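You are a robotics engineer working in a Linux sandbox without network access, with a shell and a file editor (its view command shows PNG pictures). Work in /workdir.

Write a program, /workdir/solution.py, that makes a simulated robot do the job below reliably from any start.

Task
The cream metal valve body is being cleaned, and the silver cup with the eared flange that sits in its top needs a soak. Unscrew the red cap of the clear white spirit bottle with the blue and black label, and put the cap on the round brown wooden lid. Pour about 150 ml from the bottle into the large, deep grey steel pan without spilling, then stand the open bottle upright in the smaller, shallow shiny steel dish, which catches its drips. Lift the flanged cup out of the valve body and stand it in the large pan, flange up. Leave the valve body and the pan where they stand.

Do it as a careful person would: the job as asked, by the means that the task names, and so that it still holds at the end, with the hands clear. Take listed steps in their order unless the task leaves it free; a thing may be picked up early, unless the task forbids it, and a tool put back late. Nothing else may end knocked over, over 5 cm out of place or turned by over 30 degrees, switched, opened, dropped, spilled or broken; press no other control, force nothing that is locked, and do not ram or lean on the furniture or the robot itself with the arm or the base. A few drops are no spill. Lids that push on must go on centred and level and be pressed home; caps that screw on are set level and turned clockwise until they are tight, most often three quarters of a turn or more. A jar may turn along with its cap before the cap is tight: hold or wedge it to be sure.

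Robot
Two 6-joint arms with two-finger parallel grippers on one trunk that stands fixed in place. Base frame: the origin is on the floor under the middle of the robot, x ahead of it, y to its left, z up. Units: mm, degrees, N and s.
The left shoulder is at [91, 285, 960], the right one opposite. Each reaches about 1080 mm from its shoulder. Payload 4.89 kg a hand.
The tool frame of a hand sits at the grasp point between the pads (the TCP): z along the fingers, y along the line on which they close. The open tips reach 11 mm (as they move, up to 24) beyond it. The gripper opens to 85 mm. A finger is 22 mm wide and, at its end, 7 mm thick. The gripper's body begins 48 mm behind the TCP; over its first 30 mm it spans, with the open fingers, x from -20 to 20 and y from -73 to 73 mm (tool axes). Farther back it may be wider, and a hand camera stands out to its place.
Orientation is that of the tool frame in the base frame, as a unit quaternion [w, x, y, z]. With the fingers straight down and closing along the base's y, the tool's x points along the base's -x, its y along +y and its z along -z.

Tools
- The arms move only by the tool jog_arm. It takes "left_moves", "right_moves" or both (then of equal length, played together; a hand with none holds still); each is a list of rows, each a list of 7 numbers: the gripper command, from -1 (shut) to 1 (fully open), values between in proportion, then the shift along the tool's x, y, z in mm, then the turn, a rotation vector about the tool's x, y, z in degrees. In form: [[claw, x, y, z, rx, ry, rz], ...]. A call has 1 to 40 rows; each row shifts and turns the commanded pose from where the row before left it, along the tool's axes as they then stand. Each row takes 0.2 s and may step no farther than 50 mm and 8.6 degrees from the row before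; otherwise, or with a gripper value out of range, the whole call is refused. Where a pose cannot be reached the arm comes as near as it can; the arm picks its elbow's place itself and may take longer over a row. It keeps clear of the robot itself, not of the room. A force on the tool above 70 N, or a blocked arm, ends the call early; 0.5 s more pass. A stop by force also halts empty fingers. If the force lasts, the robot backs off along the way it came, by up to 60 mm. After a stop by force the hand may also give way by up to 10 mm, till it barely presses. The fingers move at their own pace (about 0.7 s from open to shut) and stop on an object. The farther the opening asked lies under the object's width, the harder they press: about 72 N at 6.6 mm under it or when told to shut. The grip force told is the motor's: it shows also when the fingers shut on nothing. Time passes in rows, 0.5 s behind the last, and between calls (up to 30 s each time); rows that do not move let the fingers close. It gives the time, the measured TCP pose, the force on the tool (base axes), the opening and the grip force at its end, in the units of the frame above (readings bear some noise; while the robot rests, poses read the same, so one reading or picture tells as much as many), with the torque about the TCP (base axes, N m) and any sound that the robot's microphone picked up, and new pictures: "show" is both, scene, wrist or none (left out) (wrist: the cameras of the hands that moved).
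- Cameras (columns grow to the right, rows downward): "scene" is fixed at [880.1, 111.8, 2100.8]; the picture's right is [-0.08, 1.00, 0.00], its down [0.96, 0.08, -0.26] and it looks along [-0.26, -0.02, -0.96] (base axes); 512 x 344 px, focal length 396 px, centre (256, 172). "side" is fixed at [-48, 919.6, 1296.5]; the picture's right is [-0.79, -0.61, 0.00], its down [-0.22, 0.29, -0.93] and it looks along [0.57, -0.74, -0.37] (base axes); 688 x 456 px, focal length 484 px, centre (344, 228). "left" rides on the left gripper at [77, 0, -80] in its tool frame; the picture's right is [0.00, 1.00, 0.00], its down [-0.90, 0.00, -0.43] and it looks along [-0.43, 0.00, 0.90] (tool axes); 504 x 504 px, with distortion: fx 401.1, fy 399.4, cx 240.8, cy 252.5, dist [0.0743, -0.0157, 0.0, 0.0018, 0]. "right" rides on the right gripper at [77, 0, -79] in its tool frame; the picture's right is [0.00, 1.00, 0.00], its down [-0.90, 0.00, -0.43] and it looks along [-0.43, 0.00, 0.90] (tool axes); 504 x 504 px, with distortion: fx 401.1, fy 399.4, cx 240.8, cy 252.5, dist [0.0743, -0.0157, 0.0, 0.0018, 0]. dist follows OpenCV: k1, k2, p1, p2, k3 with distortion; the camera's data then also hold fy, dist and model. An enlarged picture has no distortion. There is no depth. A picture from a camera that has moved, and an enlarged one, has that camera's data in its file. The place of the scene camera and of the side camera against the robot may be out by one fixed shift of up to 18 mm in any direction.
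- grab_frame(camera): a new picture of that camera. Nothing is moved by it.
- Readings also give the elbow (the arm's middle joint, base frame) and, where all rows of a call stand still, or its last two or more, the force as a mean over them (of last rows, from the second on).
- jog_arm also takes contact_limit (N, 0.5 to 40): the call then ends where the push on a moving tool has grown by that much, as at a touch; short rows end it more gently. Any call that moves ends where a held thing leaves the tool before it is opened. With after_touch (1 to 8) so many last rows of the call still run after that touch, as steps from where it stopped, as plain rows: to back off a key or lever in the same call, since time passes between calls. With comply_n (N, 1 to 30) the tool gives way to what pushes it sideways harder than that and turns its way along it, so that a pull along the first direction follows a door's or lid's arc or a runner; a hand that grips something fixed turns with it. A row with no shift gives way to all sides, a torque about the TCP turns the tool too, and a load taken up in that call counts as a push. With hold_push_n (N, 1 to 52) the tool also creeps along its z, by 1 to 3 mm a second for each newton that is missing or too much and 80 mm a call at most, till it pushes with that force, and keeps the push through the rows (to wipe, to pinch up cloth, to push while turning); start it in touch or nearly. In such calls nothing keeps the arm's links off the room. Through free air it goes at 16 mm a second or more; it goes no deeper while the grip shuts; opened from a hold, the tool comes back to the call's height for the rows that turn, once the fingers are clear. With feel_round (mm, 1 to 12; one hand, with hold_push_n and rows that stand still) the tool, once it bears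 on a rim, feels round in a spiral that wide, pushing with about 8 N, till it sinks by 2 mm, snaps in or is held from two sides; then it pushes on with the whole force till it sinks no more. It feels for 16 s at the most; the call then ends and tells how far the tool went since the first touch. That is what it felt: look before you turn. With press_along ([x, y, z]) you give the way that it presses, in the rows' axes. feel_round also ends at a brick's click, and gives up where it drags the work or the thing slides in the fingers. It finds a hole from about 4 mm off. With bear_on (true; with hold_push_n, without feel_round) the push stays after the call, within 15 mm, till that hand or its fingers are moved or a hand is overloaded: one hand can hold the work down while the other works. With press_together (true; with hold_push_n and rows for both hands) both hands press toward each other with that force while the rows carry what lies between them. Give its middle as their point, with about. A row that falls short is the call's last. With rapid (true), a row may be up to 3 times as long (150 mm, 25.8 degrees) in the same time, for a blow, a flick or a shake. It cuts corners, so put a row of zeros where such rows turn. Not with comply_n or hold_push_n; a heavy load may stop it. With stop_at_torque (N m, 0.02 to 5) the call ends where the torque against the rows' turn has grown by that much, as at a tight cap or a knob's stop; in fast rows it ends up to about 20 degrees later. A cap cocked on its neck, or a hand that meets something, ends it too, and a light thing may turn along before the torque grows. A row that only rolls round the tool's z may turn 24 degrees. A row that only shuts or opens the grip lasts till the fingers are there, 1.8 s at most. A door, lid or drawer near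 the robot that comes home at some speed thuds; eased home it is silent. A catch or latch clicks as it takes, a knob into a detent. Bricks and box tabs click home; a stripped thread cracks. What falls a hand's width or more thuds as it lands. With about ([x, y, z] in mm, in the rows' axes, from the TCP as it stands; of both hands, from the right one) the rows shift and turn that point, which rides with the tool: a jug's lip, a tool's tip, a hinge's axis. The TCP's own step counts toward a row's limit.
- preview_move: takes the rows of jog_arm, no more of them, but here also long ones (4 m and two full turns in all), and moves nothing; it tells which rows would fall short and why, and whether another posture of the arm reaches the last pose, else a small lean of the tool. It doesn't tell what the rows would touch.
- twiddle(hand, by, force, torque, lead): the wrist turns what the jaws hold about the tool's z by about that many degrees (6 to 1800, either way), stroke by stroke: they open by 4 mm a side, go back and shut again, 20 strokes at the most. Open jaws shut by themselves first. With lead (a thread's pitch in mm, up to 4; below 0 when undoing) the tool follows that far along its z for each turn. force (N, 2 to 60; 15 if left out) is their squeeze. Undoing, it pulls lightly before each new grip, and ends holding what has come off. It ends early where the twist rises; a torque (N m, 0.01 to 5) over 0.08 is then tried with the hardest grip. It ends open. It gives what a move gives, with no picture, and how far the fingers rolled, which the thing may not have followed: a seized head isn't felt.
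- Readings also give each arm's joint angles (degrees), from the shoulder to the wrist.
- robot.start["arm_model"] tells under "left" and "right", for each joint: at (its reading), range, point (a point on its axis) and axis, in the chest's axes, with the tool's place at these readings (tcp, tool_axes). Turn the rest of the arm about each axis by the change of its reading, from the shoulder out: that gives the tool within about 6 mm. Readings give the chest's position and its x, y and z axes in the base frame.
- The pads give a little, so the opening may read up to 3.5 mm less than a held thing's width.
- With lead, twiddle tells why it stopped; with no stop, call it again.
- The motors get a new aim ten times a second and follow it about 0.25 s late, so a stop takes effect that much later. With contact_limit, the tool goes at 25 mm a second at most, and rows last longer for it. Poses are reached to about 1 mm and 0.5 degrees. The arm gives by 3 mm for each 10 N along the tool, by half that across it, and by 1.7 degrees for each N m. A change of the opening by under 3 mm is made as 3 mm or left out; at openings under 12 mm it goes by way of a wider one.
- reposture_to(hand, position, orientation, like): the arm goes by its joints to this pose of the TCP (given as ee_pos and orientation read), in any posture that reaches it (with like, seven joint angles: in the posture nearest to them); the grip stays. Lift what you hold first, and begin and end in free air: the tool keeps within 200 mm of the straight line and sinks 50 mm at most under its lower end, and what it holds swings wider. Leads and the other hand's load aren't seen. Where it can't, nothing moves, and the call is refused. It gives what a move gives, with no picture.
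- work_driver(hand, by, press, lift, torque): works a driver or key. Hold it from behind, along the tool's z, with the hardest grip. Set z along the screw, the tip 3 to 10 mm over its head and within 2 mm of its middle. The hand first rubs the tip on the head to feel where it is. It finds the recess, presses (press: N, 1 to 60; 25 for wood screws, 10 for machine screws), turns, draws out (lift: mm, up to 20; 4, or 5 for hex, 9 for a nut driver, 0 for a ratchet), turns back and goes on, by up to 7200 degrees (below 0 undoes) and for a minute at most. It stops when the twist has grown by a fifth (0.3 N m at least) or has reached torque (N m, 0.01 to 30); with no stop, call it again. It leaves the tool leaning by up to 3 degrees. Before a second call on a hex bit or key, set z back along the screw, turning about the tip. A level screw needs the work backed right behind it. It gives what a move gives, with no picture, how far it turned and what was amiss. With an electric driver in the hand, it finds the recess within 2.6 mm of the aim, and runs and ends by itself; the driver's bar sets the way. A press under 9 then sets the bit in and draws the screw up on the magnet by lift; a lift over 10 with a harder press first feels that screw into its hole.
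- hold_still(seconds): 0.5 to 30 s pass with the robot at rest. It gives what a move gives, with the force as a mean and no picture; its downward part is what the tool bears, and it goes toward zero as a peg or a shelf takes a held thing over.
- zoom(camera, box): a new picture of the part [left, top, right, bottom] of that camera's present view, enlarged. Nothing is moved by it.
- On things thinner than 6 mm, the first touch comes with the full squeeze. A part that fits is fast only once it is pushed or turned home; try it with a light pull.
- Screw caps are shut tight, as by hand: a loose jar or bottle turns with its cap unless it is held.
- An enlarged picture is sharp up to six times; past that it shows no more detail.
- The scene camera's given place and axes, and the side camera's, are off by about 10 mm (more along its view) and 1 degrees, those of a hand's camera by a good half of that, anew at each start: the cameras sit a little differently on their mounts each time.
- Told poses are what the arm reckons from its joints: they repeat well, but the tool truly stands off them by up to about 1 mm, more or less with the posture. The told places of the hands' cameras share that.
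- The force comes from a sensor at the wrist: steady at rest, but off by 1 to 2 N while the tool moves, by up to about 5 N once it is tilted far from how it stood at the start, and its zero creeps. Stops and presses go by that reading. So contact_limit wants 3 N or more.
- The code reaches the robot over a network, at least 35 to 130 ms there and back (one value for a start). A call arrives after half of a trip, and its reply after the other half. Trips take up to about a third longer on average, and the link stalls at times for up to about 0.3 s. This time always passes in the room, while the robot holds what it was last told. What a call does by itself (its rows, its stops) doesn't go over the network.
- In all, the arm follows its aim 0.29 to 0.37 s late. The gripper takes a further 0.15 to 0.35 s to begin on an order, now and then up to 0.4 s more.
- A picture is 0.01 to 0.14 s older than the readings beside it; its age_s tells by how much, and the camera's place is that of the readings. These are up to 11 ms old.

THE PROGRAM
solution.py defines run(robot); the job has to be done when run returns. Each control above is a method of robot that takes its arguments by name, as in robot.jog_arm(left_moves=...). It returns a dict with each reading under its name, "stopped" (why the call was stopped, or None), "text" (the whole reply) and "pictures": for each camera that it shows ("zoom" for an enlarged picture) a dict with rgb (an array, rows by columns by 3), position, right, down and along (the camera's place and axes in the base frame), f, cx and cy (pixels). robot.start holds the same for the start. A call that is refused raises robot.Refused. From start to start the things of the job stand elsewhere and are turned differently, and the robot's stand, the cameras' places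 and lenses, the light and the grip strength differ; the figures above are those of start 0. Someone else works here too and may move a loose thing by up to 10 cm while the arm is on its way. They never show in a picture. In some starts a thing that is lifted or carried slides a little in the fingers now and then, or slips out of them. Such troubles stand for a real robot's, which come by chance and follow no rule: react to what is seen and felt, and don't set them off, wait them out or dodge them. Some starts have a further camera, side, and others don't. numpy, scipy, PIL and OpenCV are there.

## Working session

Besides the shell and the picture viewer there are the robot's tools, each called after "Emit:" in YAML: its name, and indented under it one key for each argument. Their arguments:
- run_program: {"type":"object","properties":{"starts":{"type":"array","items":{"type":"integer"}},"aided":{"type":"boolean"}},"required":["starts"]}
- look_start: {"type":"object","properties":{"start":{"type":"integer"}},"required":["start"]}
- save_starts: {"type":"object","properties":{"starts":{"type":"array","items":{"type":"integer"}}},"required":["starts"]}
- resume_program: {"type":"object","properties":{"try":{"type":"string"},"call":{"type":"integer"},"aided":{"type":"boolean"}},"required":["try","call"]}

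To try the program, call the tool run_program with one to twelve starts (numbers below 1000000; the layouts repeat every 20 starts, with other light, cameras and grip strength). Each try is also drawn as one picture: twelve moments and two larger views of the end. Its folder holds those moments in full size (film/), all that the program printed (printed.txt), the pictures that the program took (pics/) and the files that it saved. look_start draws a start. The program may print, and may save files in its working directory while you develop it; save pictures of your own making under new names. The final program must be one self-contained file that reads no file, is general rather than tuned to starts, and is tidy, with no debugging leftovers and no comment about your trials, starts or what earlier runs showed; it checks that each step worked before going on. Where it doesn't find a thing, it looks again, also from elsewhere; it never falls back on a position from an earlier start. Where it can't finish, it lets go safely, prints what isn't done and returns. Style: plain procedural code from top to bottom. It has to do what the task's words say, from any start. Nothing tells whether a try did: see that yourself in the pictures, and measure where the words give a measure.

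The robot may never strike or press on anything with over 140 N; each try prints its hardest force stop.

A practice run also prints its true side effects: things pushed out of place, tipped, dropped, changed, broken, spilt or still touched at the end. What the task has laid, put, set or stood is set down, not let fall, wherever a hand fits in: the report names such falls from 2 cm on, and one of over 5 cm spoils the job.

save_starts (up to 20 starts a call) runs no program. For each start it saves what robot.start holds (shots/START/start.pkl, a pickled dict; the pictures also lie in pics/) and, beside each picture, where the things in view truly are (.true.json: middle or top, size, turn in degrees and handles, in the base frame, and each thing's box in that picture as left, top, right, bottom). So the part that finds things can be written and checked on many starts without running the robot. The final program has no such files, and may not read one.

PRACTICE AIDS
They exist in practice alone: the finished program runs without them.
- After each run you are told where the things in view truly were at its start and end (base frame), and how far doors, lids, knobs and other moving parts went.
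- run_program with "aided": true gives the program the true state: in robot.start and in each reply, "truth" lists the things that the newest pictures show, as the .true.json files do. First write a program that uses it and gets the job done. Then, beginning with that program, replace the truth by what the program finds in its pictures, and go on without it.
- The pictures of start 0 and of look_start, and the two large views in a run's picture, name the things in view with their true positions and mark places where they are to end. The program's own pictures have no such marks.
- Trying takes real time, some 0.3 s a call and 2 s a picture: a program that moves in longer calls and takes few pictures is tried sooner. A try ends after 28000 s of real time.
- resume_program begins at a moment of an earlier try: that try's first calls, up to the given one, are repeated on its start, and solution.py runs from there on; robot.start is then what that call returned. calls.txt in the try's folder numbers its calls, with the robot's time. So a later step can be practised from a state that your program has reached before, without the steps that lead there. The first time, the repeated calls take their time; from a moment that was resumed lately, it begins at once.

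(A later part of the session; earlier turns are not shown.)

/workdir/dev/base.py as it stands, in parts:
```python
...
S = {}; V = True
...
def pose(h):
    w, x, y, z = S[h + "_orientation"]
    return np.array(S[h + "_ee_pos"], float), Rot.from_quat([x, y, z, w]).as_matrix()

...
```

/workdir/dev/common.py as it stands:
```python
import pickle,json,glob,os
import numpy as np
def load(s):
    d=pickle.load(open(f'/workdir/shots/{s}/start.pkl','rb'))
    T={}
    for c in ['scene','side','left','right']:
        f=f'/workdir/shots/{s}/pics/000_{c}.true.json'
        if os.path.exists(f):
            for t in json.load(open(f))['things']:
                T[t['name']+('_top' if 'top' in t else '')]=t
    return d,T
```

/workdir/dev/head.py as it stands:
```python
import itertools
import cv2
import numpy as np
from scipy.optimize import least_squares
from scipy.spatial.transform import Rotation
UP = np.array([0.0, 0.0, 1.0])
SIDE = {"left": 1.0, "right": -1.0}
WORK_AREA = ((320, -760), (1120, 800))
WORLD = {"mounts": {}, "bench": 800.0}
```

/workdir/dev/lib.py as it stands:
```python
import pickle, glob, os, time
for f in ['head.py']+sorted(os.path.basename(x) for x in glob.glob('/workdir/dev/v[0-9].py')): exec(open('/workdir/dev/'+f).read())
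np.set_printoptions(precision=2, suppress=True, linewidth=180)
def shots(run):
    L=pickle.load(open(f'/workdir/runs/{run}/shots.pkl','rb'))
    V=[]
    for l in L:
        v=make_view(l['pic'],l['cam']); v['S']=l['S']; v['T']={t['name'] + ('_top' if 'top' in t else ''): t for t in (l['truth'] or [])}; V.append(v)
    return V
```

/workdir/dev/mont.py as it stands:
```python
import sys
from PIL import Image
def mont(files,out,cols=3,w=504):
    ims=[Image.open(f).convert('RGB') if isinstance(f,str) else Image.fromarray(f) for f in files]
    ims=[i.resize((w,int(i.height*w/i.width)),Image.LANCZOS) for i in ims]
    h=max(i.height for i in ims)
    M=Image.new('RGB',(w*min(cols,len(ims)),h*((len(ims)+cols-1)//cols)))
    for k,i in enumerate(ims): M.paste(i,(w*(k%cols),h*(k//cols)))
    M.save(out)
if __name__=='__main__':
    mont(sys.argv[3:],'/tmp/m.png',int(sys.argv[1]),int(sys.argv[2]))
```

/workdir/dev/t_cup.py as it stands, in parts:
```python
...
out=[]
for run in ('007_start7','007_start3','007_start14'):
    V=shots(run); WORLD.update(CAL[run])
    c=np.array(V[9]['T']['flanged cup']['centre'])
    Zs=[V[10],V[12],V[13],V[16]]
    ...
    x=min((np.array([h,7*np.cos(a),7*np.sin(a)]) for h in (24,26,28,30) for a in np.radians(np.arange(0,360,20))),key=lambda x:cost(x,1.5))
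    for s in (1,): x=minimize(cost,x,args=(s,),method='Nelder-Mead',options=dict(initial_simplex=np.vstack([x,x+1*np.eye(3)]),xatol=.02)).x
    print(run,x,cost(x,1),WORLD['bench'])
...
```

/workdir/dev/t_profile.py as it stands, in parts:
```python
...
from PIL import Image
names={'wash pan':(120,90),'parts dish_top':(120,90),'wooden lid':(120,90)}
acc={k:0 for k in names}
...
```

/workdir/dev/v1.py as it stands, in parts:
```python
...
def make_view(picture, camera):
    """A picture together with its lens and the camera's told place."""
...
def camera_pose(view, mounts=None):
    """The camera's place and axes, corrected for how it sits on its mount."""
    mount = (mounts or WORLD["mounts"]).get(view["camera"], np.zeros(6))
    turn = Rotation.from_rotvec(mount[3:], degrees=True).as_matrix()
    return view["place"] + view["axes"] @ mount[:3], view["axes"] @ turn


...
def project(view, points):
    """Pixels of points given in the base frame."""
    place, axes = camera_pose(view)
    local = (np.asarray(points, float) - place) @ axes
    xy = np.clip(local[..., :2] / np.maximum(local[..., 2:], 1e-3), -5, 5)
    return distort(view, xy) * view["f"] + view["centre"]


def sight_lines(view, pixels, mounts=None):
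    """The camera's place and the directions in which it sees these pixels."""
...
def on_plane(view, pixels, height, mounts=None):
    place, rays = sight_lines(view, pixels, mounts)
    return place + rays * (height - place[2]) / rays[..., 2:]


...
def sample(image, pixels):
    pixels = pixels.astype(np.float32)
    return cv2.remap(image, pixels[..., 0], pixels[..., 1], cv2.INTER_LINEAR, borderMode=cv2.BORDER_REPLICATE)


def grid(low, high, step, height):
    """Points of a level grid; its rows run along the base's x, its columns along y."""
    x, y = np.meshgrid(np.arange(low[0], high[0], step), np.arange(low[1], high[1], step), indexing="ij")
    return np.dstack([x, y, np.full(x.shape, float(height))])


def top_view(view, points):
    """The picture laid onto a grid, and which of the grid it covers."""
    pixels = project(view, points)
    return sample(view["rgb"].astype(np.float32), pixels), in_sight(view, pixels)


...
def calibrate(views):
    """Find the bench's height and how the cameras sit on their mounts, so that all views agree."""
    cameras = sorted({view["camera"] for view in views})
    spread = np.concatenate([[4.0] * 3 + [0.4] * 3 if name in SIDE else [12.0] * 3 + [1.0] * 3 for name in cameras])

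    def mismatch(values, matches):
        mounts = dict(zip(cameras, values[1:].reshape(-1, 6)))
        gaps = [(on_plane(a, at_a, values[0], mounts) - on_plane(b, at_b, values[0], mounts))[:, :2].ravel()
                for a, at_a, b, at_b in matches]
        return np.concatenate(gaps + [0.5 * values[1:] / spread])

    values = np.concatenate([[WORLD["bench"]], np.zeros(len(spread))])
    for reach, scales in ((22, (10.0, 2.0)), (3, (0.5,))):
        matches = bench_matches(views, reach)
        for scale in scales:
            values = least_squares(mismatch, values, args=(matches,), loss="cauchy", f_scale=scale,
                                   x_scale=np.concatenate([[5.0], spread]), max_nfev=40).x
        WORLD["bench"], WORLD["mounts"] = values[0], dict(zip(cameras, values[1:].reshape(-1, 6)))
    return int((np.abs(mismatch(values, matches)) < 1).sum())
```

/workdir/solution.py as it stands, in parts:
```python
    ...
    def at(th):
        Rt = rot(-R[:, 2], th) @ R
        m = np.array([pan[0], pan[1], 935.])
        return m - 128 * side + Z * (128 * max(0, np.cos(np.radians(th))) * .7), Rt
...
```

```bash
cd /workdir/runs/009_start0; python3 -c "
import pickle,itertools,numpy as np
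L=pickle.load(open('log.pkl','rb'))
for tag,g in itertools.groupby(L,key=lambda l:l['tag']):
    g=list(g); l=g[-1]
    if tag=='move': t0=l['t']; continue
    f=np.array([x['left_mean force'][2] for x in g])
    if isinstance(tag,str): print(tag, round(f.mean(),3), round(f.std(),3), l['t'], f[:8])
    else: print(tag, t0, g[0]['t'], l['t'], f[0], np.round((f-f[0])*100).astype(int))
"; python3 /workdir/dev/mont.py 2 560 $(ls pics/*zoom.png) $(ls pics/*left.png | sed -n '2p;6p;9p')
```

```text
zero 0.07 0.3 143.1 [-0.18  0.05 -0.16  0.15 -0.18  0.63 -0.4   0.31]
full -4.658 0.24 179.4 [-5.03 -4.42 -4.91 -4.5  -4.4  -4.5  -4.74 -4.73]
79 195.9 198.0 203.7 -4.58 [ 0  0 -2 -3  0  1]
82 203.7 205.9 232.4 -3.8 [ 0 14 22 25 30 33 35 41 41 40 46 44 45 44 44 47 45 47 47 43 48 46 46 45]
84 232.4 234.6 260.9 -4.05 [ 0  8 12 19 22 30 31 29 35 37 36 39 38 40 38 42 42 44 45 42 46 46 42 43]
0 260.9 266.4 267.6 -3.84 [0 1]
76 271.2 276.4 277.6 -3.29 [ 0 -3]
83 277.6 279.9 281.0 -3.47 [0 6]
86 281.0 283.1 309.5 -3.42 [ 0  7  8 16 23 33 27 33 37 40 44 45 47 47 49 47 49 51 54 52 53 54 52 54]
88 309.5 311.8 338.2 -2.75 [ 0  5 11 17 21 19 25 27 29 26 32 32 30 38 44 40 38 38 39 39 36 41 42 41]
0 338.2 343.9 345.0 -2.71 [0 4]
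rest -2.388 0.306 387.8 [-3.04 -2.31 -2.96 -2.34 -2.44 -2.21 -2.5  -2.26]
zero2 0.364 0.313 424.1 [-0.21  0.44  0.61  0.16  0.17  0.49  0.18  0.45]
```

View /tmp/m.png

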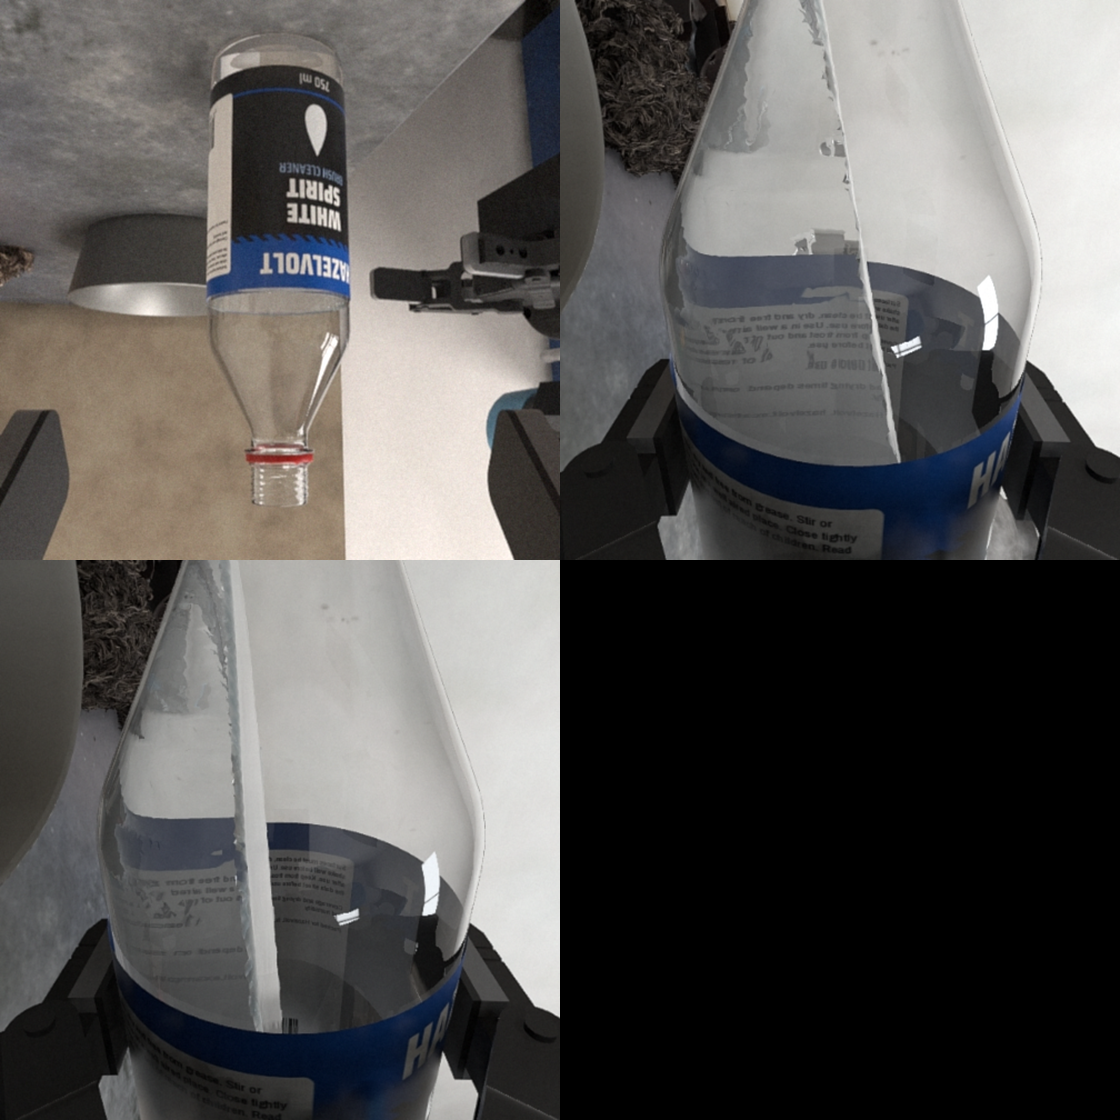

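```bash
cd /workdir/dev; cat > t_bottle.py <<'E'
from lib import *
from PIL import Image
V=shots('009_start0'); calibrate(V[:5]); print(WORLD)
v=V[5]; place,_=camera_pose(v); b=np.array([517.3,187.,800]); d=b-place; d[2]=0; d/=np.linalg.norm(d); s=np.cross(d,UP)
zz,rr=np.meshgrid(np.arange(250,-5,-1/3),np.arange(-45,45,1/3),indexing='ij')
M=sample(v['rgb'],project(v,b+zz[...,None]*UP+rr[...,None]*s)).copy()
for z in range(0,251,10):
    cv2.putText(M,str(z),(0,(250-z)*3+4),0,.33,(255,255,0))
    for r in range(-40,41,10): cv2.drawMarker(M,((r+45)*3,(250-z)*3),(0,255,0),0,3)
ups=[V[6],V[10],V[13]]
out=[M]+[cv2.resize(u['rgb'][200:455,70:450],None,fx=1.5,fy=1.5) for u in ups]
R=np.zeros((765,270+570*2,3),np.uint8); R[:M.shape[0],:270]=M[:,:270]
R[:382,270:840]=out[1][:382]; R[382:764,270:840]=out[2][:382]; R[:382,840:]=out[3][:382]
Image.fromarray(R).save('/tmp/m.png')
E
python3 t_bottle.py
```

```text
{'mounts': {'right': array([  1.38,  -2.39, -14.97,   0.02,  -0.65,   0.05]), 'scene': array([-0.92, -5.94, 12.39,  0.72,  0.8 ,  0.25])}, 'bench': np.float64(802.1552630046026)}
```

View /tmp/m.png

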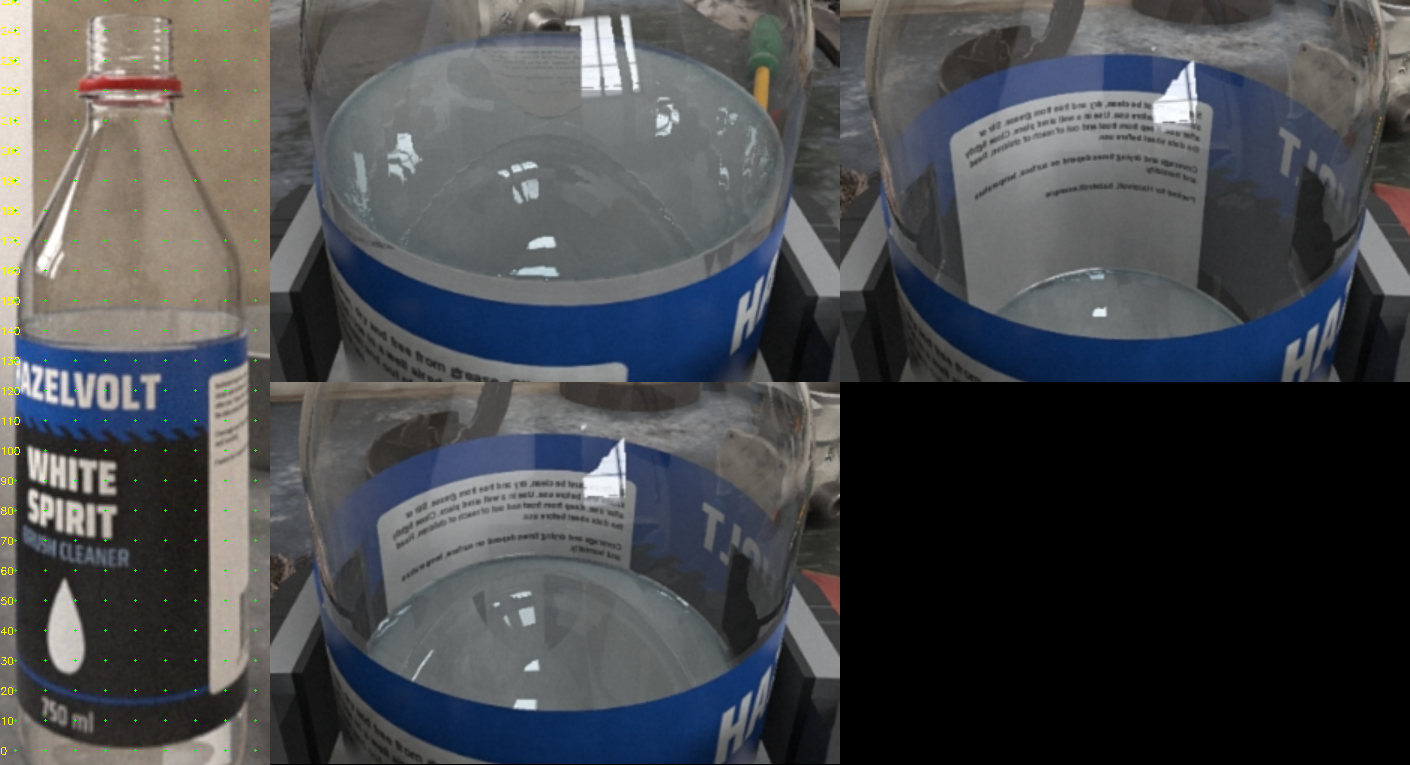

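```bash
cd /workdir/dev; sed -i 's/\[4.0\] \* 3 + \[0.4\] \* 3 if name in SIDE else \[12.0\] \* 3 + \[1.0\] \* 3 for name in cameras/np.array([10, 10, 15, 1, 1, 1]) * (0.6 if name in SIDE else 1.0) for name in cameras/' v1.py; cat > level.py <<'E'
from lib import *
from scipy.optimize import minimize
ang=np.radians(np.arange(0,360,2.))
def tool(S,h):
    w,x,y,z=S[h+'_orientation']; return np.array(S[h+'_ee_pos']),Rotation.from_quat([x,y,z,w]).as_matrix()
def level_of(v,draw=False):
    p,R=tool(v['S'],'left')
    f=R[:,2].copy(); f[2]=0; f/=np.linalg.norm(f); s=np.cross(UP,f)
    d=np.outer(np.cos(ang),f)+np.outer(np.sin(ang),s)
    im=v['rgb'].astype(np.float32); blue=np.clip((im[...,2]-im[...,0])/(im[...,2]+im[...,0]+10),0,.7)
    near=np.cos(ang)<-.6; far=np.cos(ang)>-.2
    def ring(x,r=38.,h=0): 
        return p+x[0]*f+x[1]*s+(x[2]+h)*UP+r*d
    def cost(x,B):
        P=ring(x)+np.outer(np.cos(ang)*x[3],UP); px=project(v,P)
        e=(sample(B,(px+[0,1.5])[None])-sample(B,(px-[0,1.5])[None]))[0]
        return -(e[near].mean()+e[far].mean())+1e-3*x[3]**2
    B=cv2.GaussianBlur(blue,None,3)
    x=min((np.array([a,b,c,0]) for a in np.arange(-14,15,2.) for b in np.arange(-8,9,2.) for c in np.arange(2,36,1.)),key=lambda x:cost(x,B))
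    for sg in (3,1):
        B=cv2.GaussianBlur(blue,None,sg)
        x=minimize(cost,x,args=(B,),method='Nelder-Mead',options=dict(initial_simplex=np.vstack([x,x+np.eye(4)*.7]))).x
    G=cv2.GaussianBlur(np.log(im+10),None,1)
    nearpx=project(v,ring(x))[np.cos(ang)<-.45]; o=np.argsort(nearpx[:,0])
    hs=np.arange(-85,45,.25); sc=[]
    for h in hs:
        px=project(v,ring(x,36.7,h)); vis=(px[:,1]<np.interp(px[:,0],nearpx[o,0],nearpx[o,1])-6)
        vis&=(np.abs(np.cos(ang)+.4)>.3)
        e=(sample(G,(px+[0,2])[None])-sample(G,(px-[0,2])[None]))[0]
        sc.append(np.percentile(np.linalg.norm(e,axis=1)[vis],35) if vis.sum()>12 else 0)
    sc=np.array(sc)
    from scipy.signal import find_peaks
    pk=find_peaks(sc,distance=8)[0]; pk=pk[np.argsort(-sc[pk])][:3]
    M=v['rgb'].copy()
    for h in range(-80,41,10):
        px=project(v,ring(x,36.7,h))[0]; cv2.drawMarker(M,tuple(int(a) for a in np.round(px)),(255,0,0),0,5); cv2.putText(M,str(h),(int(px[0])+5,int(px[1])+4),0,.35,(255,255,0))
    return x,[(float(hs[k]),round(float(sc[k]),2)) for k in pk],M
PROFILE=([1,3,8,157,165,172,212,216,243],[27,33,36.7,36.7,35.3,32.5,12.5,11,11])
def volume(th,drop=0,PROFILE=PROFILE):
    z=np.arange(1.25,243,.5); r=np.interp(z,*PROFILE)
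    t=np.radians(th); y=np.clip((-PROFILE[1][-1]+(243-z)/np.tan(t)+drop/np.sin(t))/r,-1,1)
    return (r*r*(np.arcsin(y)+y*np.sqrt(1-y*y)+np.pi/2)).sum()*.5/1000
if __name__=='__main__':
    V=shots('009_start0')
    for v in (V[6],V[10],V[13]): print(level_of(v)[:2])
    V=shots('006_start0')
    for v in V:
        if v['camera']=='left' and tool(v['S'],'left')[1][2,0]>.99: print(level_of(v)[:2])
    print([(t,round(volume(t))) for t in (60,65,70,72,74,76,78,79,80,81,82,83,84,85,86,87,88,90,92,94,96)])
E
python3 level.py
```

```text
(array([10.65, -5.09, 20.61, -2.17]), [(-76.0, 1.4), (7.5, 0.14), (5.25, 0.14)])
(array([ 7.11, -3.99, 23.39,  1.29]), [(-30.5, 0.27), (-32.5, 0.21), (-7.5, 0.14)])
(array([ 5.83, -4.37, 23.2 ,  0.95]), [(-8.25, 0.16), (-61.25, 0.15), (-24.75, 0.15)])
(array([ 9.8 , -4.61, 19.36, -1.98]), [(-76.25, 1.4), (5.75, 0.13), (8.25, 0.12)])
(array([ 6.65, -4.3 , 23.98,  1.36]), [(-48.0, 0.2), (-51.5, 0.13), (-24.25, 0.12)])
(array([ 6.58, -4.28, 23.89,  1.06]), [(-7.75, 0.12), (-15.25, 0.11), (16.75, 0.1)])
[(60, 783), (65, 768), (70, 741), (72, 724), (74, 702), (76, 674), (78, 635), (79, 609), (80, 581), (81, 550), (82, 517), (83, 483), (84, 448), (85, 413), (86, 377), (87, 342), (88, 306), (90, 237), (92, 171), (94, 112), (96, 63)]
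```

```bash
cd /workdir/dev; cat > t_flow.py <<'E'
from level import *
import itertools
L=pickle.load(open('/workdir/runs/009_start0/log.pkl','rb'))
H=[]
for tag,g in itertools.groupby(L,key=lambda l:l['tag']):
    g=list(g)
    if tag=='move': t0=g[-1]['t']; continue
    if isinstance(tag,str): continue
    H.append((tag,t0,np.array([x['t'] for x in g]),np.array([x['left_mean force'][2] for x in g])))
L=pickle.load(open('/workdir/runs/006_start0/log.pkl','rb')); H2=[]; tl=0
for tag,g in itertools.groupby(L,key=lambda l:l['tag']):
    g=list(g)
    if not isinstance(tag,str): H2.append((tag,tl,np.array([x['t']-.25 for x in g]),np.array([x['left_mean force'][2] for x in g])))
    tl=g[-1]['t']
def sim(H,V0,k,n,gain):
    V=V0; t=H[0][1]; res=[]; keep=1e4
    for th,t0,ts,f in H:
        m=[]
        for T in ts:
            while t<T-.4:
                if t>t0+.6: keep=KEEP[th] if th>60 else 1e4
                V-=.05*k*(max(V-keep,0)/60)**n; t+=.05
            m.append(V)
        r=f/.00765+np.array(m)*gain
        C=3**2*np.eye(len(ts))+1.3**2*np.minimum.outer(ts-ts[0],ts-ts[0])+1e6
        res.append(np.linalg.solve(np.linalg.cholesky(C),r-r.mean()))
    return np.concatenate(res)
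KEEP={t:volume(t) for t in range(61,95)}
for n in (1,1.25,1.5,2):
    r=least_squares(lambda x:np.concatenate([sim(H,x[0],x[1],n,x[2]),sim(H2,x[0],x[1],n,x[2])]),[585,12,1],diff_step=1e-3)
    print(n,r.x,2*r.cost,len(r.fun),np.sqrt(np.diag(np.linalg.inv(r.jac.T@r.jac))))
E
python3 t_flow.py
python3 -c "
from lib import *
from common import load
A=[];B=[]
for s,px in ((0,(240,23)),(13,(255,30)),(9,(280,61)),(6,(67,222)),(18,(358,82))):
    v=make_view(load(s)[0]['pictures']['scene'],'scene'); o,d=sight_lines(v,px); d/=np.linalg.norm(d); M=np.eye(3)-np.outer(d,d); A.append(M);B.append(M@o)
p=np.linalg.lstsq(np.vstack(A),np.concatenate(B),rcond=None)[0]; print('mast',p)
v=make_view(load(13)[0]['pictures']['scene'],'scene'); print(on_plane(v,[[108,85],[404,82]],p[2]))
"
```

```text
1 [599.51   9.44   0.98] 98.85173046841442 176 [6.95 0.94 0.05]
1.25 [603.96   9.52   1.  ] 98.63986240665028 176 [7.28 1.2  0.05]
1.5 [608.77   9.11   1.03] 99.17189819943827 176 [7.66 1.41 0.05]
2 [619.06   7.43   1.06] 100.59533351894305 176 [9.78 1.59 0.05]
mast [-112.68   -9.92  741.48]
[[ 125.37 -569.14  741.48]
 [ 147.85  575.13  741.48]]
```

```bash
cd /workdir/dev; cat > head.py <<'E'
"""Uncap the white spirit, pour 150 ml into the wash pan and put the valve's flanged cup in to soak.

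The left hand holds, pours and moves the cup; the right hand deals with the cap.
Lengths are in mm, angles in degrees, forces in N and volumes in ml.
"""
import itertools

import cv2
import numpy as np
from scipy.optimize import brentq, least_squares
from scipy.spatial.transform import Rotation

UP = np.array([0.0, 0.0, 1.0])
SIDE = {"left": 1.0, "right": -1.0}

# The left arm; the right one is its mirror image.
ARM_BASE = np.array([60.0, 420.0, 960.0])
UPPER_ARM, FOREARM, WRIST_OFFSET, WRIST_LINK, TOOL_LENGTH = 425.0, 392.0, 134.0, 100.0, 242.0
JOINT_LOW = np.array([-165, -90, -1, 9, -61, -160, -168])
JOINT_HIGH = np.array([165, 107, 1, 157, 268, 160, 168])
CAMERA_PLACE = np.array([77.0, 0.0, -80.0])
CAMERA_AXES = np.array([[0, 1, 0], [-0.9017, 0, -0.4324], [-0.4324, 0, 0.9017]]).T
GRIPPER_BALLS = np.array([[0, 48, 0, 15], [0, -48, 0, 15], [0, 54, -35, 20], [0, -54, -35, 20], [0, 50, -65, 24],
                          [0, -50, -65, 24], [0, 0, -90, 42], [0, 0, -140, 42], [0, 0, -190, 42],
                          [0, 0, -242, 48], [0, 0, -270, 45], [77, 0, -90, 30]], float)
MAST = np.array([-110.0, 0.0])

# The things. Heights count from the bench top.
WORK_AREA = ((320, -760), (1120, 800))
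BENCH_GUESS = 800.0
BULK = {"pan": (106, 77), "dish": (76, 43), "lid": (66, 60), "bottle": (39, 247), "cup": (80, 142)}  # radius, height
RINGS = {"pan": [(104, 75), (85, 3)], "dish": [(74, 40), (63, 12)], "lid": [(65, 32)],
         "bottle": [(17.5, 238)], "cup": [(36.5, 133), (20, 107)]}  # radius and height of round edges
PAN_FLOOR, DISH_FLOOR, LID_TOP = 4.0, 14.0, 38.0
BOTTLE_RADIUS, BOTTLE_GRIP, LABEL_TOP, MOUTH, CAP_TOP = 38.0, 116.0, 139.5, 243.0, 246.0
BOTTLE_INSIDE = ([1, 3, 8, 157, 165, 172, 212, 216, 243], [27, 33, 36.7, 36.7, 35.3, 32.5, 12.5, 11, 11])
CAP_RADIUS, CAP_HEIGHT = 17.5, 22.0
CUP_HEIGHT, CUP_BORE, FLANGE_TOP = 56.0, 36.3, 133.0
HALF_FLANGE = [(48.5, 0), (48.5, 7), (40, 17), (36, 24), (26, 35), (24, 49), (21, 53), (6, 63), (2.5, 64), (-1, 63),
               (-17.5, 50.5), (-53, 52), (-55, 50), (-55, 39), (-53, 37.3), (-23.5, 35), (-31.8, 26.7),
               (-37.4, 17.5), (-40.2, 8.6), (-41, 0)]
DOSE, NEWTONS_PER_ML = 150.0, 0.00765

READINGS = {}  # the robot's latest readings, and the opening last asked of each gripper
WORLD = {}  # the bench's height, the cameras' mounts and where each thing was last seen


class Trouble(Exception):
    """A step did not work out."""


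E
cat > v2.py <<'E'
# ---------------------------------------------------------------- finding things

def redness(rgb):
    red, green, blue = np.moveaxis(rgb.astype(np.float32), -1, 0)
    return np.clip((red - green - np.abs(green - blue)) / (red + 20), 0, 1)


def brownness(rgb):
    red, _, blue = np.moveaxis(rgb.astype(np.float32), -1, 0)
    return (red - blue) / (red + blue + 20)


def blueness(rgb):
    red, _, blue = np.moveaxis(rgb.astype(np.float32), -1, 0)
    return np.clip((blue - red) / (red + blue + 15), 0, 0.7)


def brightness(rgb):
    return np.log(rgb.astype(np.float32) + 10)


def edge_directions(image, faint):
    """Edges as complex numbers at twice their normal's angle; edges well above faint count alike."""
    image = np.atleast_3d(cv2.GaussianBlur(image, None, 0.7))
    slope = np.gradient(image, axis=0) + 1j * np.gradient(image, axis=1)
    return (slope ** 2).sum(2) / ((np.abs(slope) ** 2).sum(2) + faint ** 2)


def correlate(image, kernel):
    return cv2.filter2D(image.astype(np.float32), -1, kernel.astype(np.float32), borderType=cv2.BORDER_CONSTANT)


def outline_votes(edges, seen, outline, step):
    """For each place of the outline: how well the edges follow it, and how much of it is in sight."""
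    points, tangents = outline
    half = int(np.abs(points[:, :2]).max() / step) + 4
    cells = tuple(np.round(points[:, :2] / step).astype(int).T + half)
    wanted = -(tangents[:, 0] + 1j * tangents[:, 1]) ** 2
    kernels = np.zeros((2 * half + 1, 2 * half + 1, 3))
    np.add.at(kernels, cells, np.column_stack([wanted.real, wanted.imag, np.abs(wanted)]) / len(points))
    kernels = cv2.GaussianBlur(kernels, None, 0.7)
    return (correlate(edges.real * seen, kernels[..., 0]) + correlate(edges.imag * seen, kernels[..., 1]),
            correlate(seen, kernels[..., 2]))


def circle(radius, first=0.0, last=360.0, count=180):
    """Points and tangents of a level circle or arc, anticlockwise."""
    angles = np.radians(np.linspace(first, last, count))
    spokes = np.column_stack([np.cos(angles), np.sin(angles), np.zeros(count)])
    return radius * spokes, np.cross(UP, spokes)


def flange_outline():
    """Points and tangents of the top edge of the cup's flange and of its bore, the metal to their left."""
    corners = np.array([(x, y, 0) for x, y in HALF_FLANGE] + [(x, -y, 0) for x, y in HALF_FLANGE[-2::-1]], float)
    points, tangents = circle(CUP_BORE, count=90)
    points, tangents = list(points), list(-tangents)
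    for a, b in zip(corners, corners[1:]):
        length = np.linalg.norm(b - a)
        for along in np.arange(1.0, length, 2.0):
            points.append(a + (b - a) * along / length)
            tangents.append((b - a) / length)
    return np.array(points), np.array(tangents)


def disc_contrast(image, seen, radius):
    """By how much a disc of this radius (in cells) exceeds its surroundings, at each place."""
    half = int(1.5 * radius) + 1
    distance = np.hypot(*np.mgrid[-half:half + 1, -half:half + 1]) / radius
    disc, around = (correlate(image * seen, mask) / (correlate(seen, mask) + 3)
                    for mask in (distance < 0.9, (distance > 1.15) & (distance < 1.5)))
    return disc - around


def search(name, views, near=None, reach=150):
    """The likeliest place of a thing's foot on the bench, and how sure that is (0 to 1)."""
    area = WORK_AREA if near is None else (near[:2] - reach - 110, near[:2] + reach + 110)
    step = 2.0
    votes = cover = 0
    for view, (radius, height) in itertools.product(views, RINGS[name]):
        points = grid(*area, step, WORLD["bench"] + height)
        rgb, seen = top_view(view, points)
        edges = edge_directions(redness(rgb), 0.04) if name == "bottle" else edge_directions(brightness(rgb), 0.07)
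        fit, sight = outline_votes(edges, seen, circle(radius), step)
        if name == "bottle":
            fit *= np.clip(disc_contrast(redness(rgb), seen, radius / step) / 0.2, 0, 1)
        elif name == "lid":
            fit *= np.clip(disc_contrast(brownness(rgb), seen, radius / step) / 0.1, 0, 1)
        elif name == "dish":
            fit *= np.clip(2 - disc_contrast(brownness(rgb), seen, radius / step) / 0.06, 0, 1)
        votes, cover = votes + fit, cover + sight
    score = votes / np.maximum(cover, len(RINGS[name]) * max(0.8, 0.3 * len(views)))
    if near is not None:
        score[np.linalg.norm(points[..., :2] - near[:2], axis=2) > reach] = 0
    best = np.unravel_index(score.argmax(), score.shape)
    DEBUG['score'] = score, points
    return np.array([*points[best][:2], WORLD["bench"]]), float(score[best])


E
echo "DEBUG={}" >> lib.py; echo "WORLD.update(mounts={},bench=800.)" >> lib.py
cat > t_search.py <<'E'
from lib import *
CAL=pickle.load(open('cal.pkl','rb'))
N={'pan':'wash pan','dish':'parts dish_top','lid':'wooden lid','bottle':'white spirit bottle','cup':'flanged cup'}
def rep(k,V,T,near=False):
    t=T[N[k]]; c=np.array(t.get('centre',t.get('top')))
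    p,s=search(k,V,c if near else None); sc,pts=DEBUG['score']; d=np.linalg.norm(pts[...,:2]-c[:2],axis=2)
    return f"{k} {np.linalg.norm((p-c)[:2]):.0f} {sc[d<12].max():.2f}/{sc[d>25].max():.2f}"
if __name__=='__main__':
  for run in ('007_start7','007_start3','007_start14'):
    V=shots(run); WORLD.update(CAL[run]); T={}
    for v in V: T.update(v['T'])
    t=time.time()
    print(run,' | '.join(rep(k,V[:9],T) for k in N),time.time()-t)
    print('  scene',' | '.join(rep(k,V[:1],T,True) for k in N))
E
python3 t_search.py
```

```text
007_start7 pan 1 0.67/0.32 | dish 3 0.73/0.30 | lid 2 0.73/0.23 | bottle 3 0.58/0.11 | cup 3 0.61/0.27 9.031451225280762
  scene pan 3 0.60/0.21 | dish 3 0.62/0.24 | lid 2 0.69/0.18 | bottle 4 0.81/0.26 | cup 4 0.72/0.22
007_start3 pan 3 0.63/0.24 | dish 1 0.65/0.29 | lid 3 0.62/0.16 | bottle 2 0.55/0.13 | cup 1 0.58/0.26 9.154658079147339
  scene pan 4 0.66/0.23 | dish 2 0.67/0.32 | lid 3 0.71/0.20 | bottle 4 0.72/0.22 | cup 2 0.81/0.17
007_start14 pan 1 0.68/0.22 | dish 1 0.59/0.27 | lid 1 0.67/0.20 | bottle 2 0.50/0.11 | cup 3 0.61/0.31 8.705223798751831
  scene pan 2 0.62/0.26 | dish 2 0.65/0.32 | lid 2 0.68/0.18 | bottle 2 0.66/0.27 | cup 2 0.77/0.16
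```

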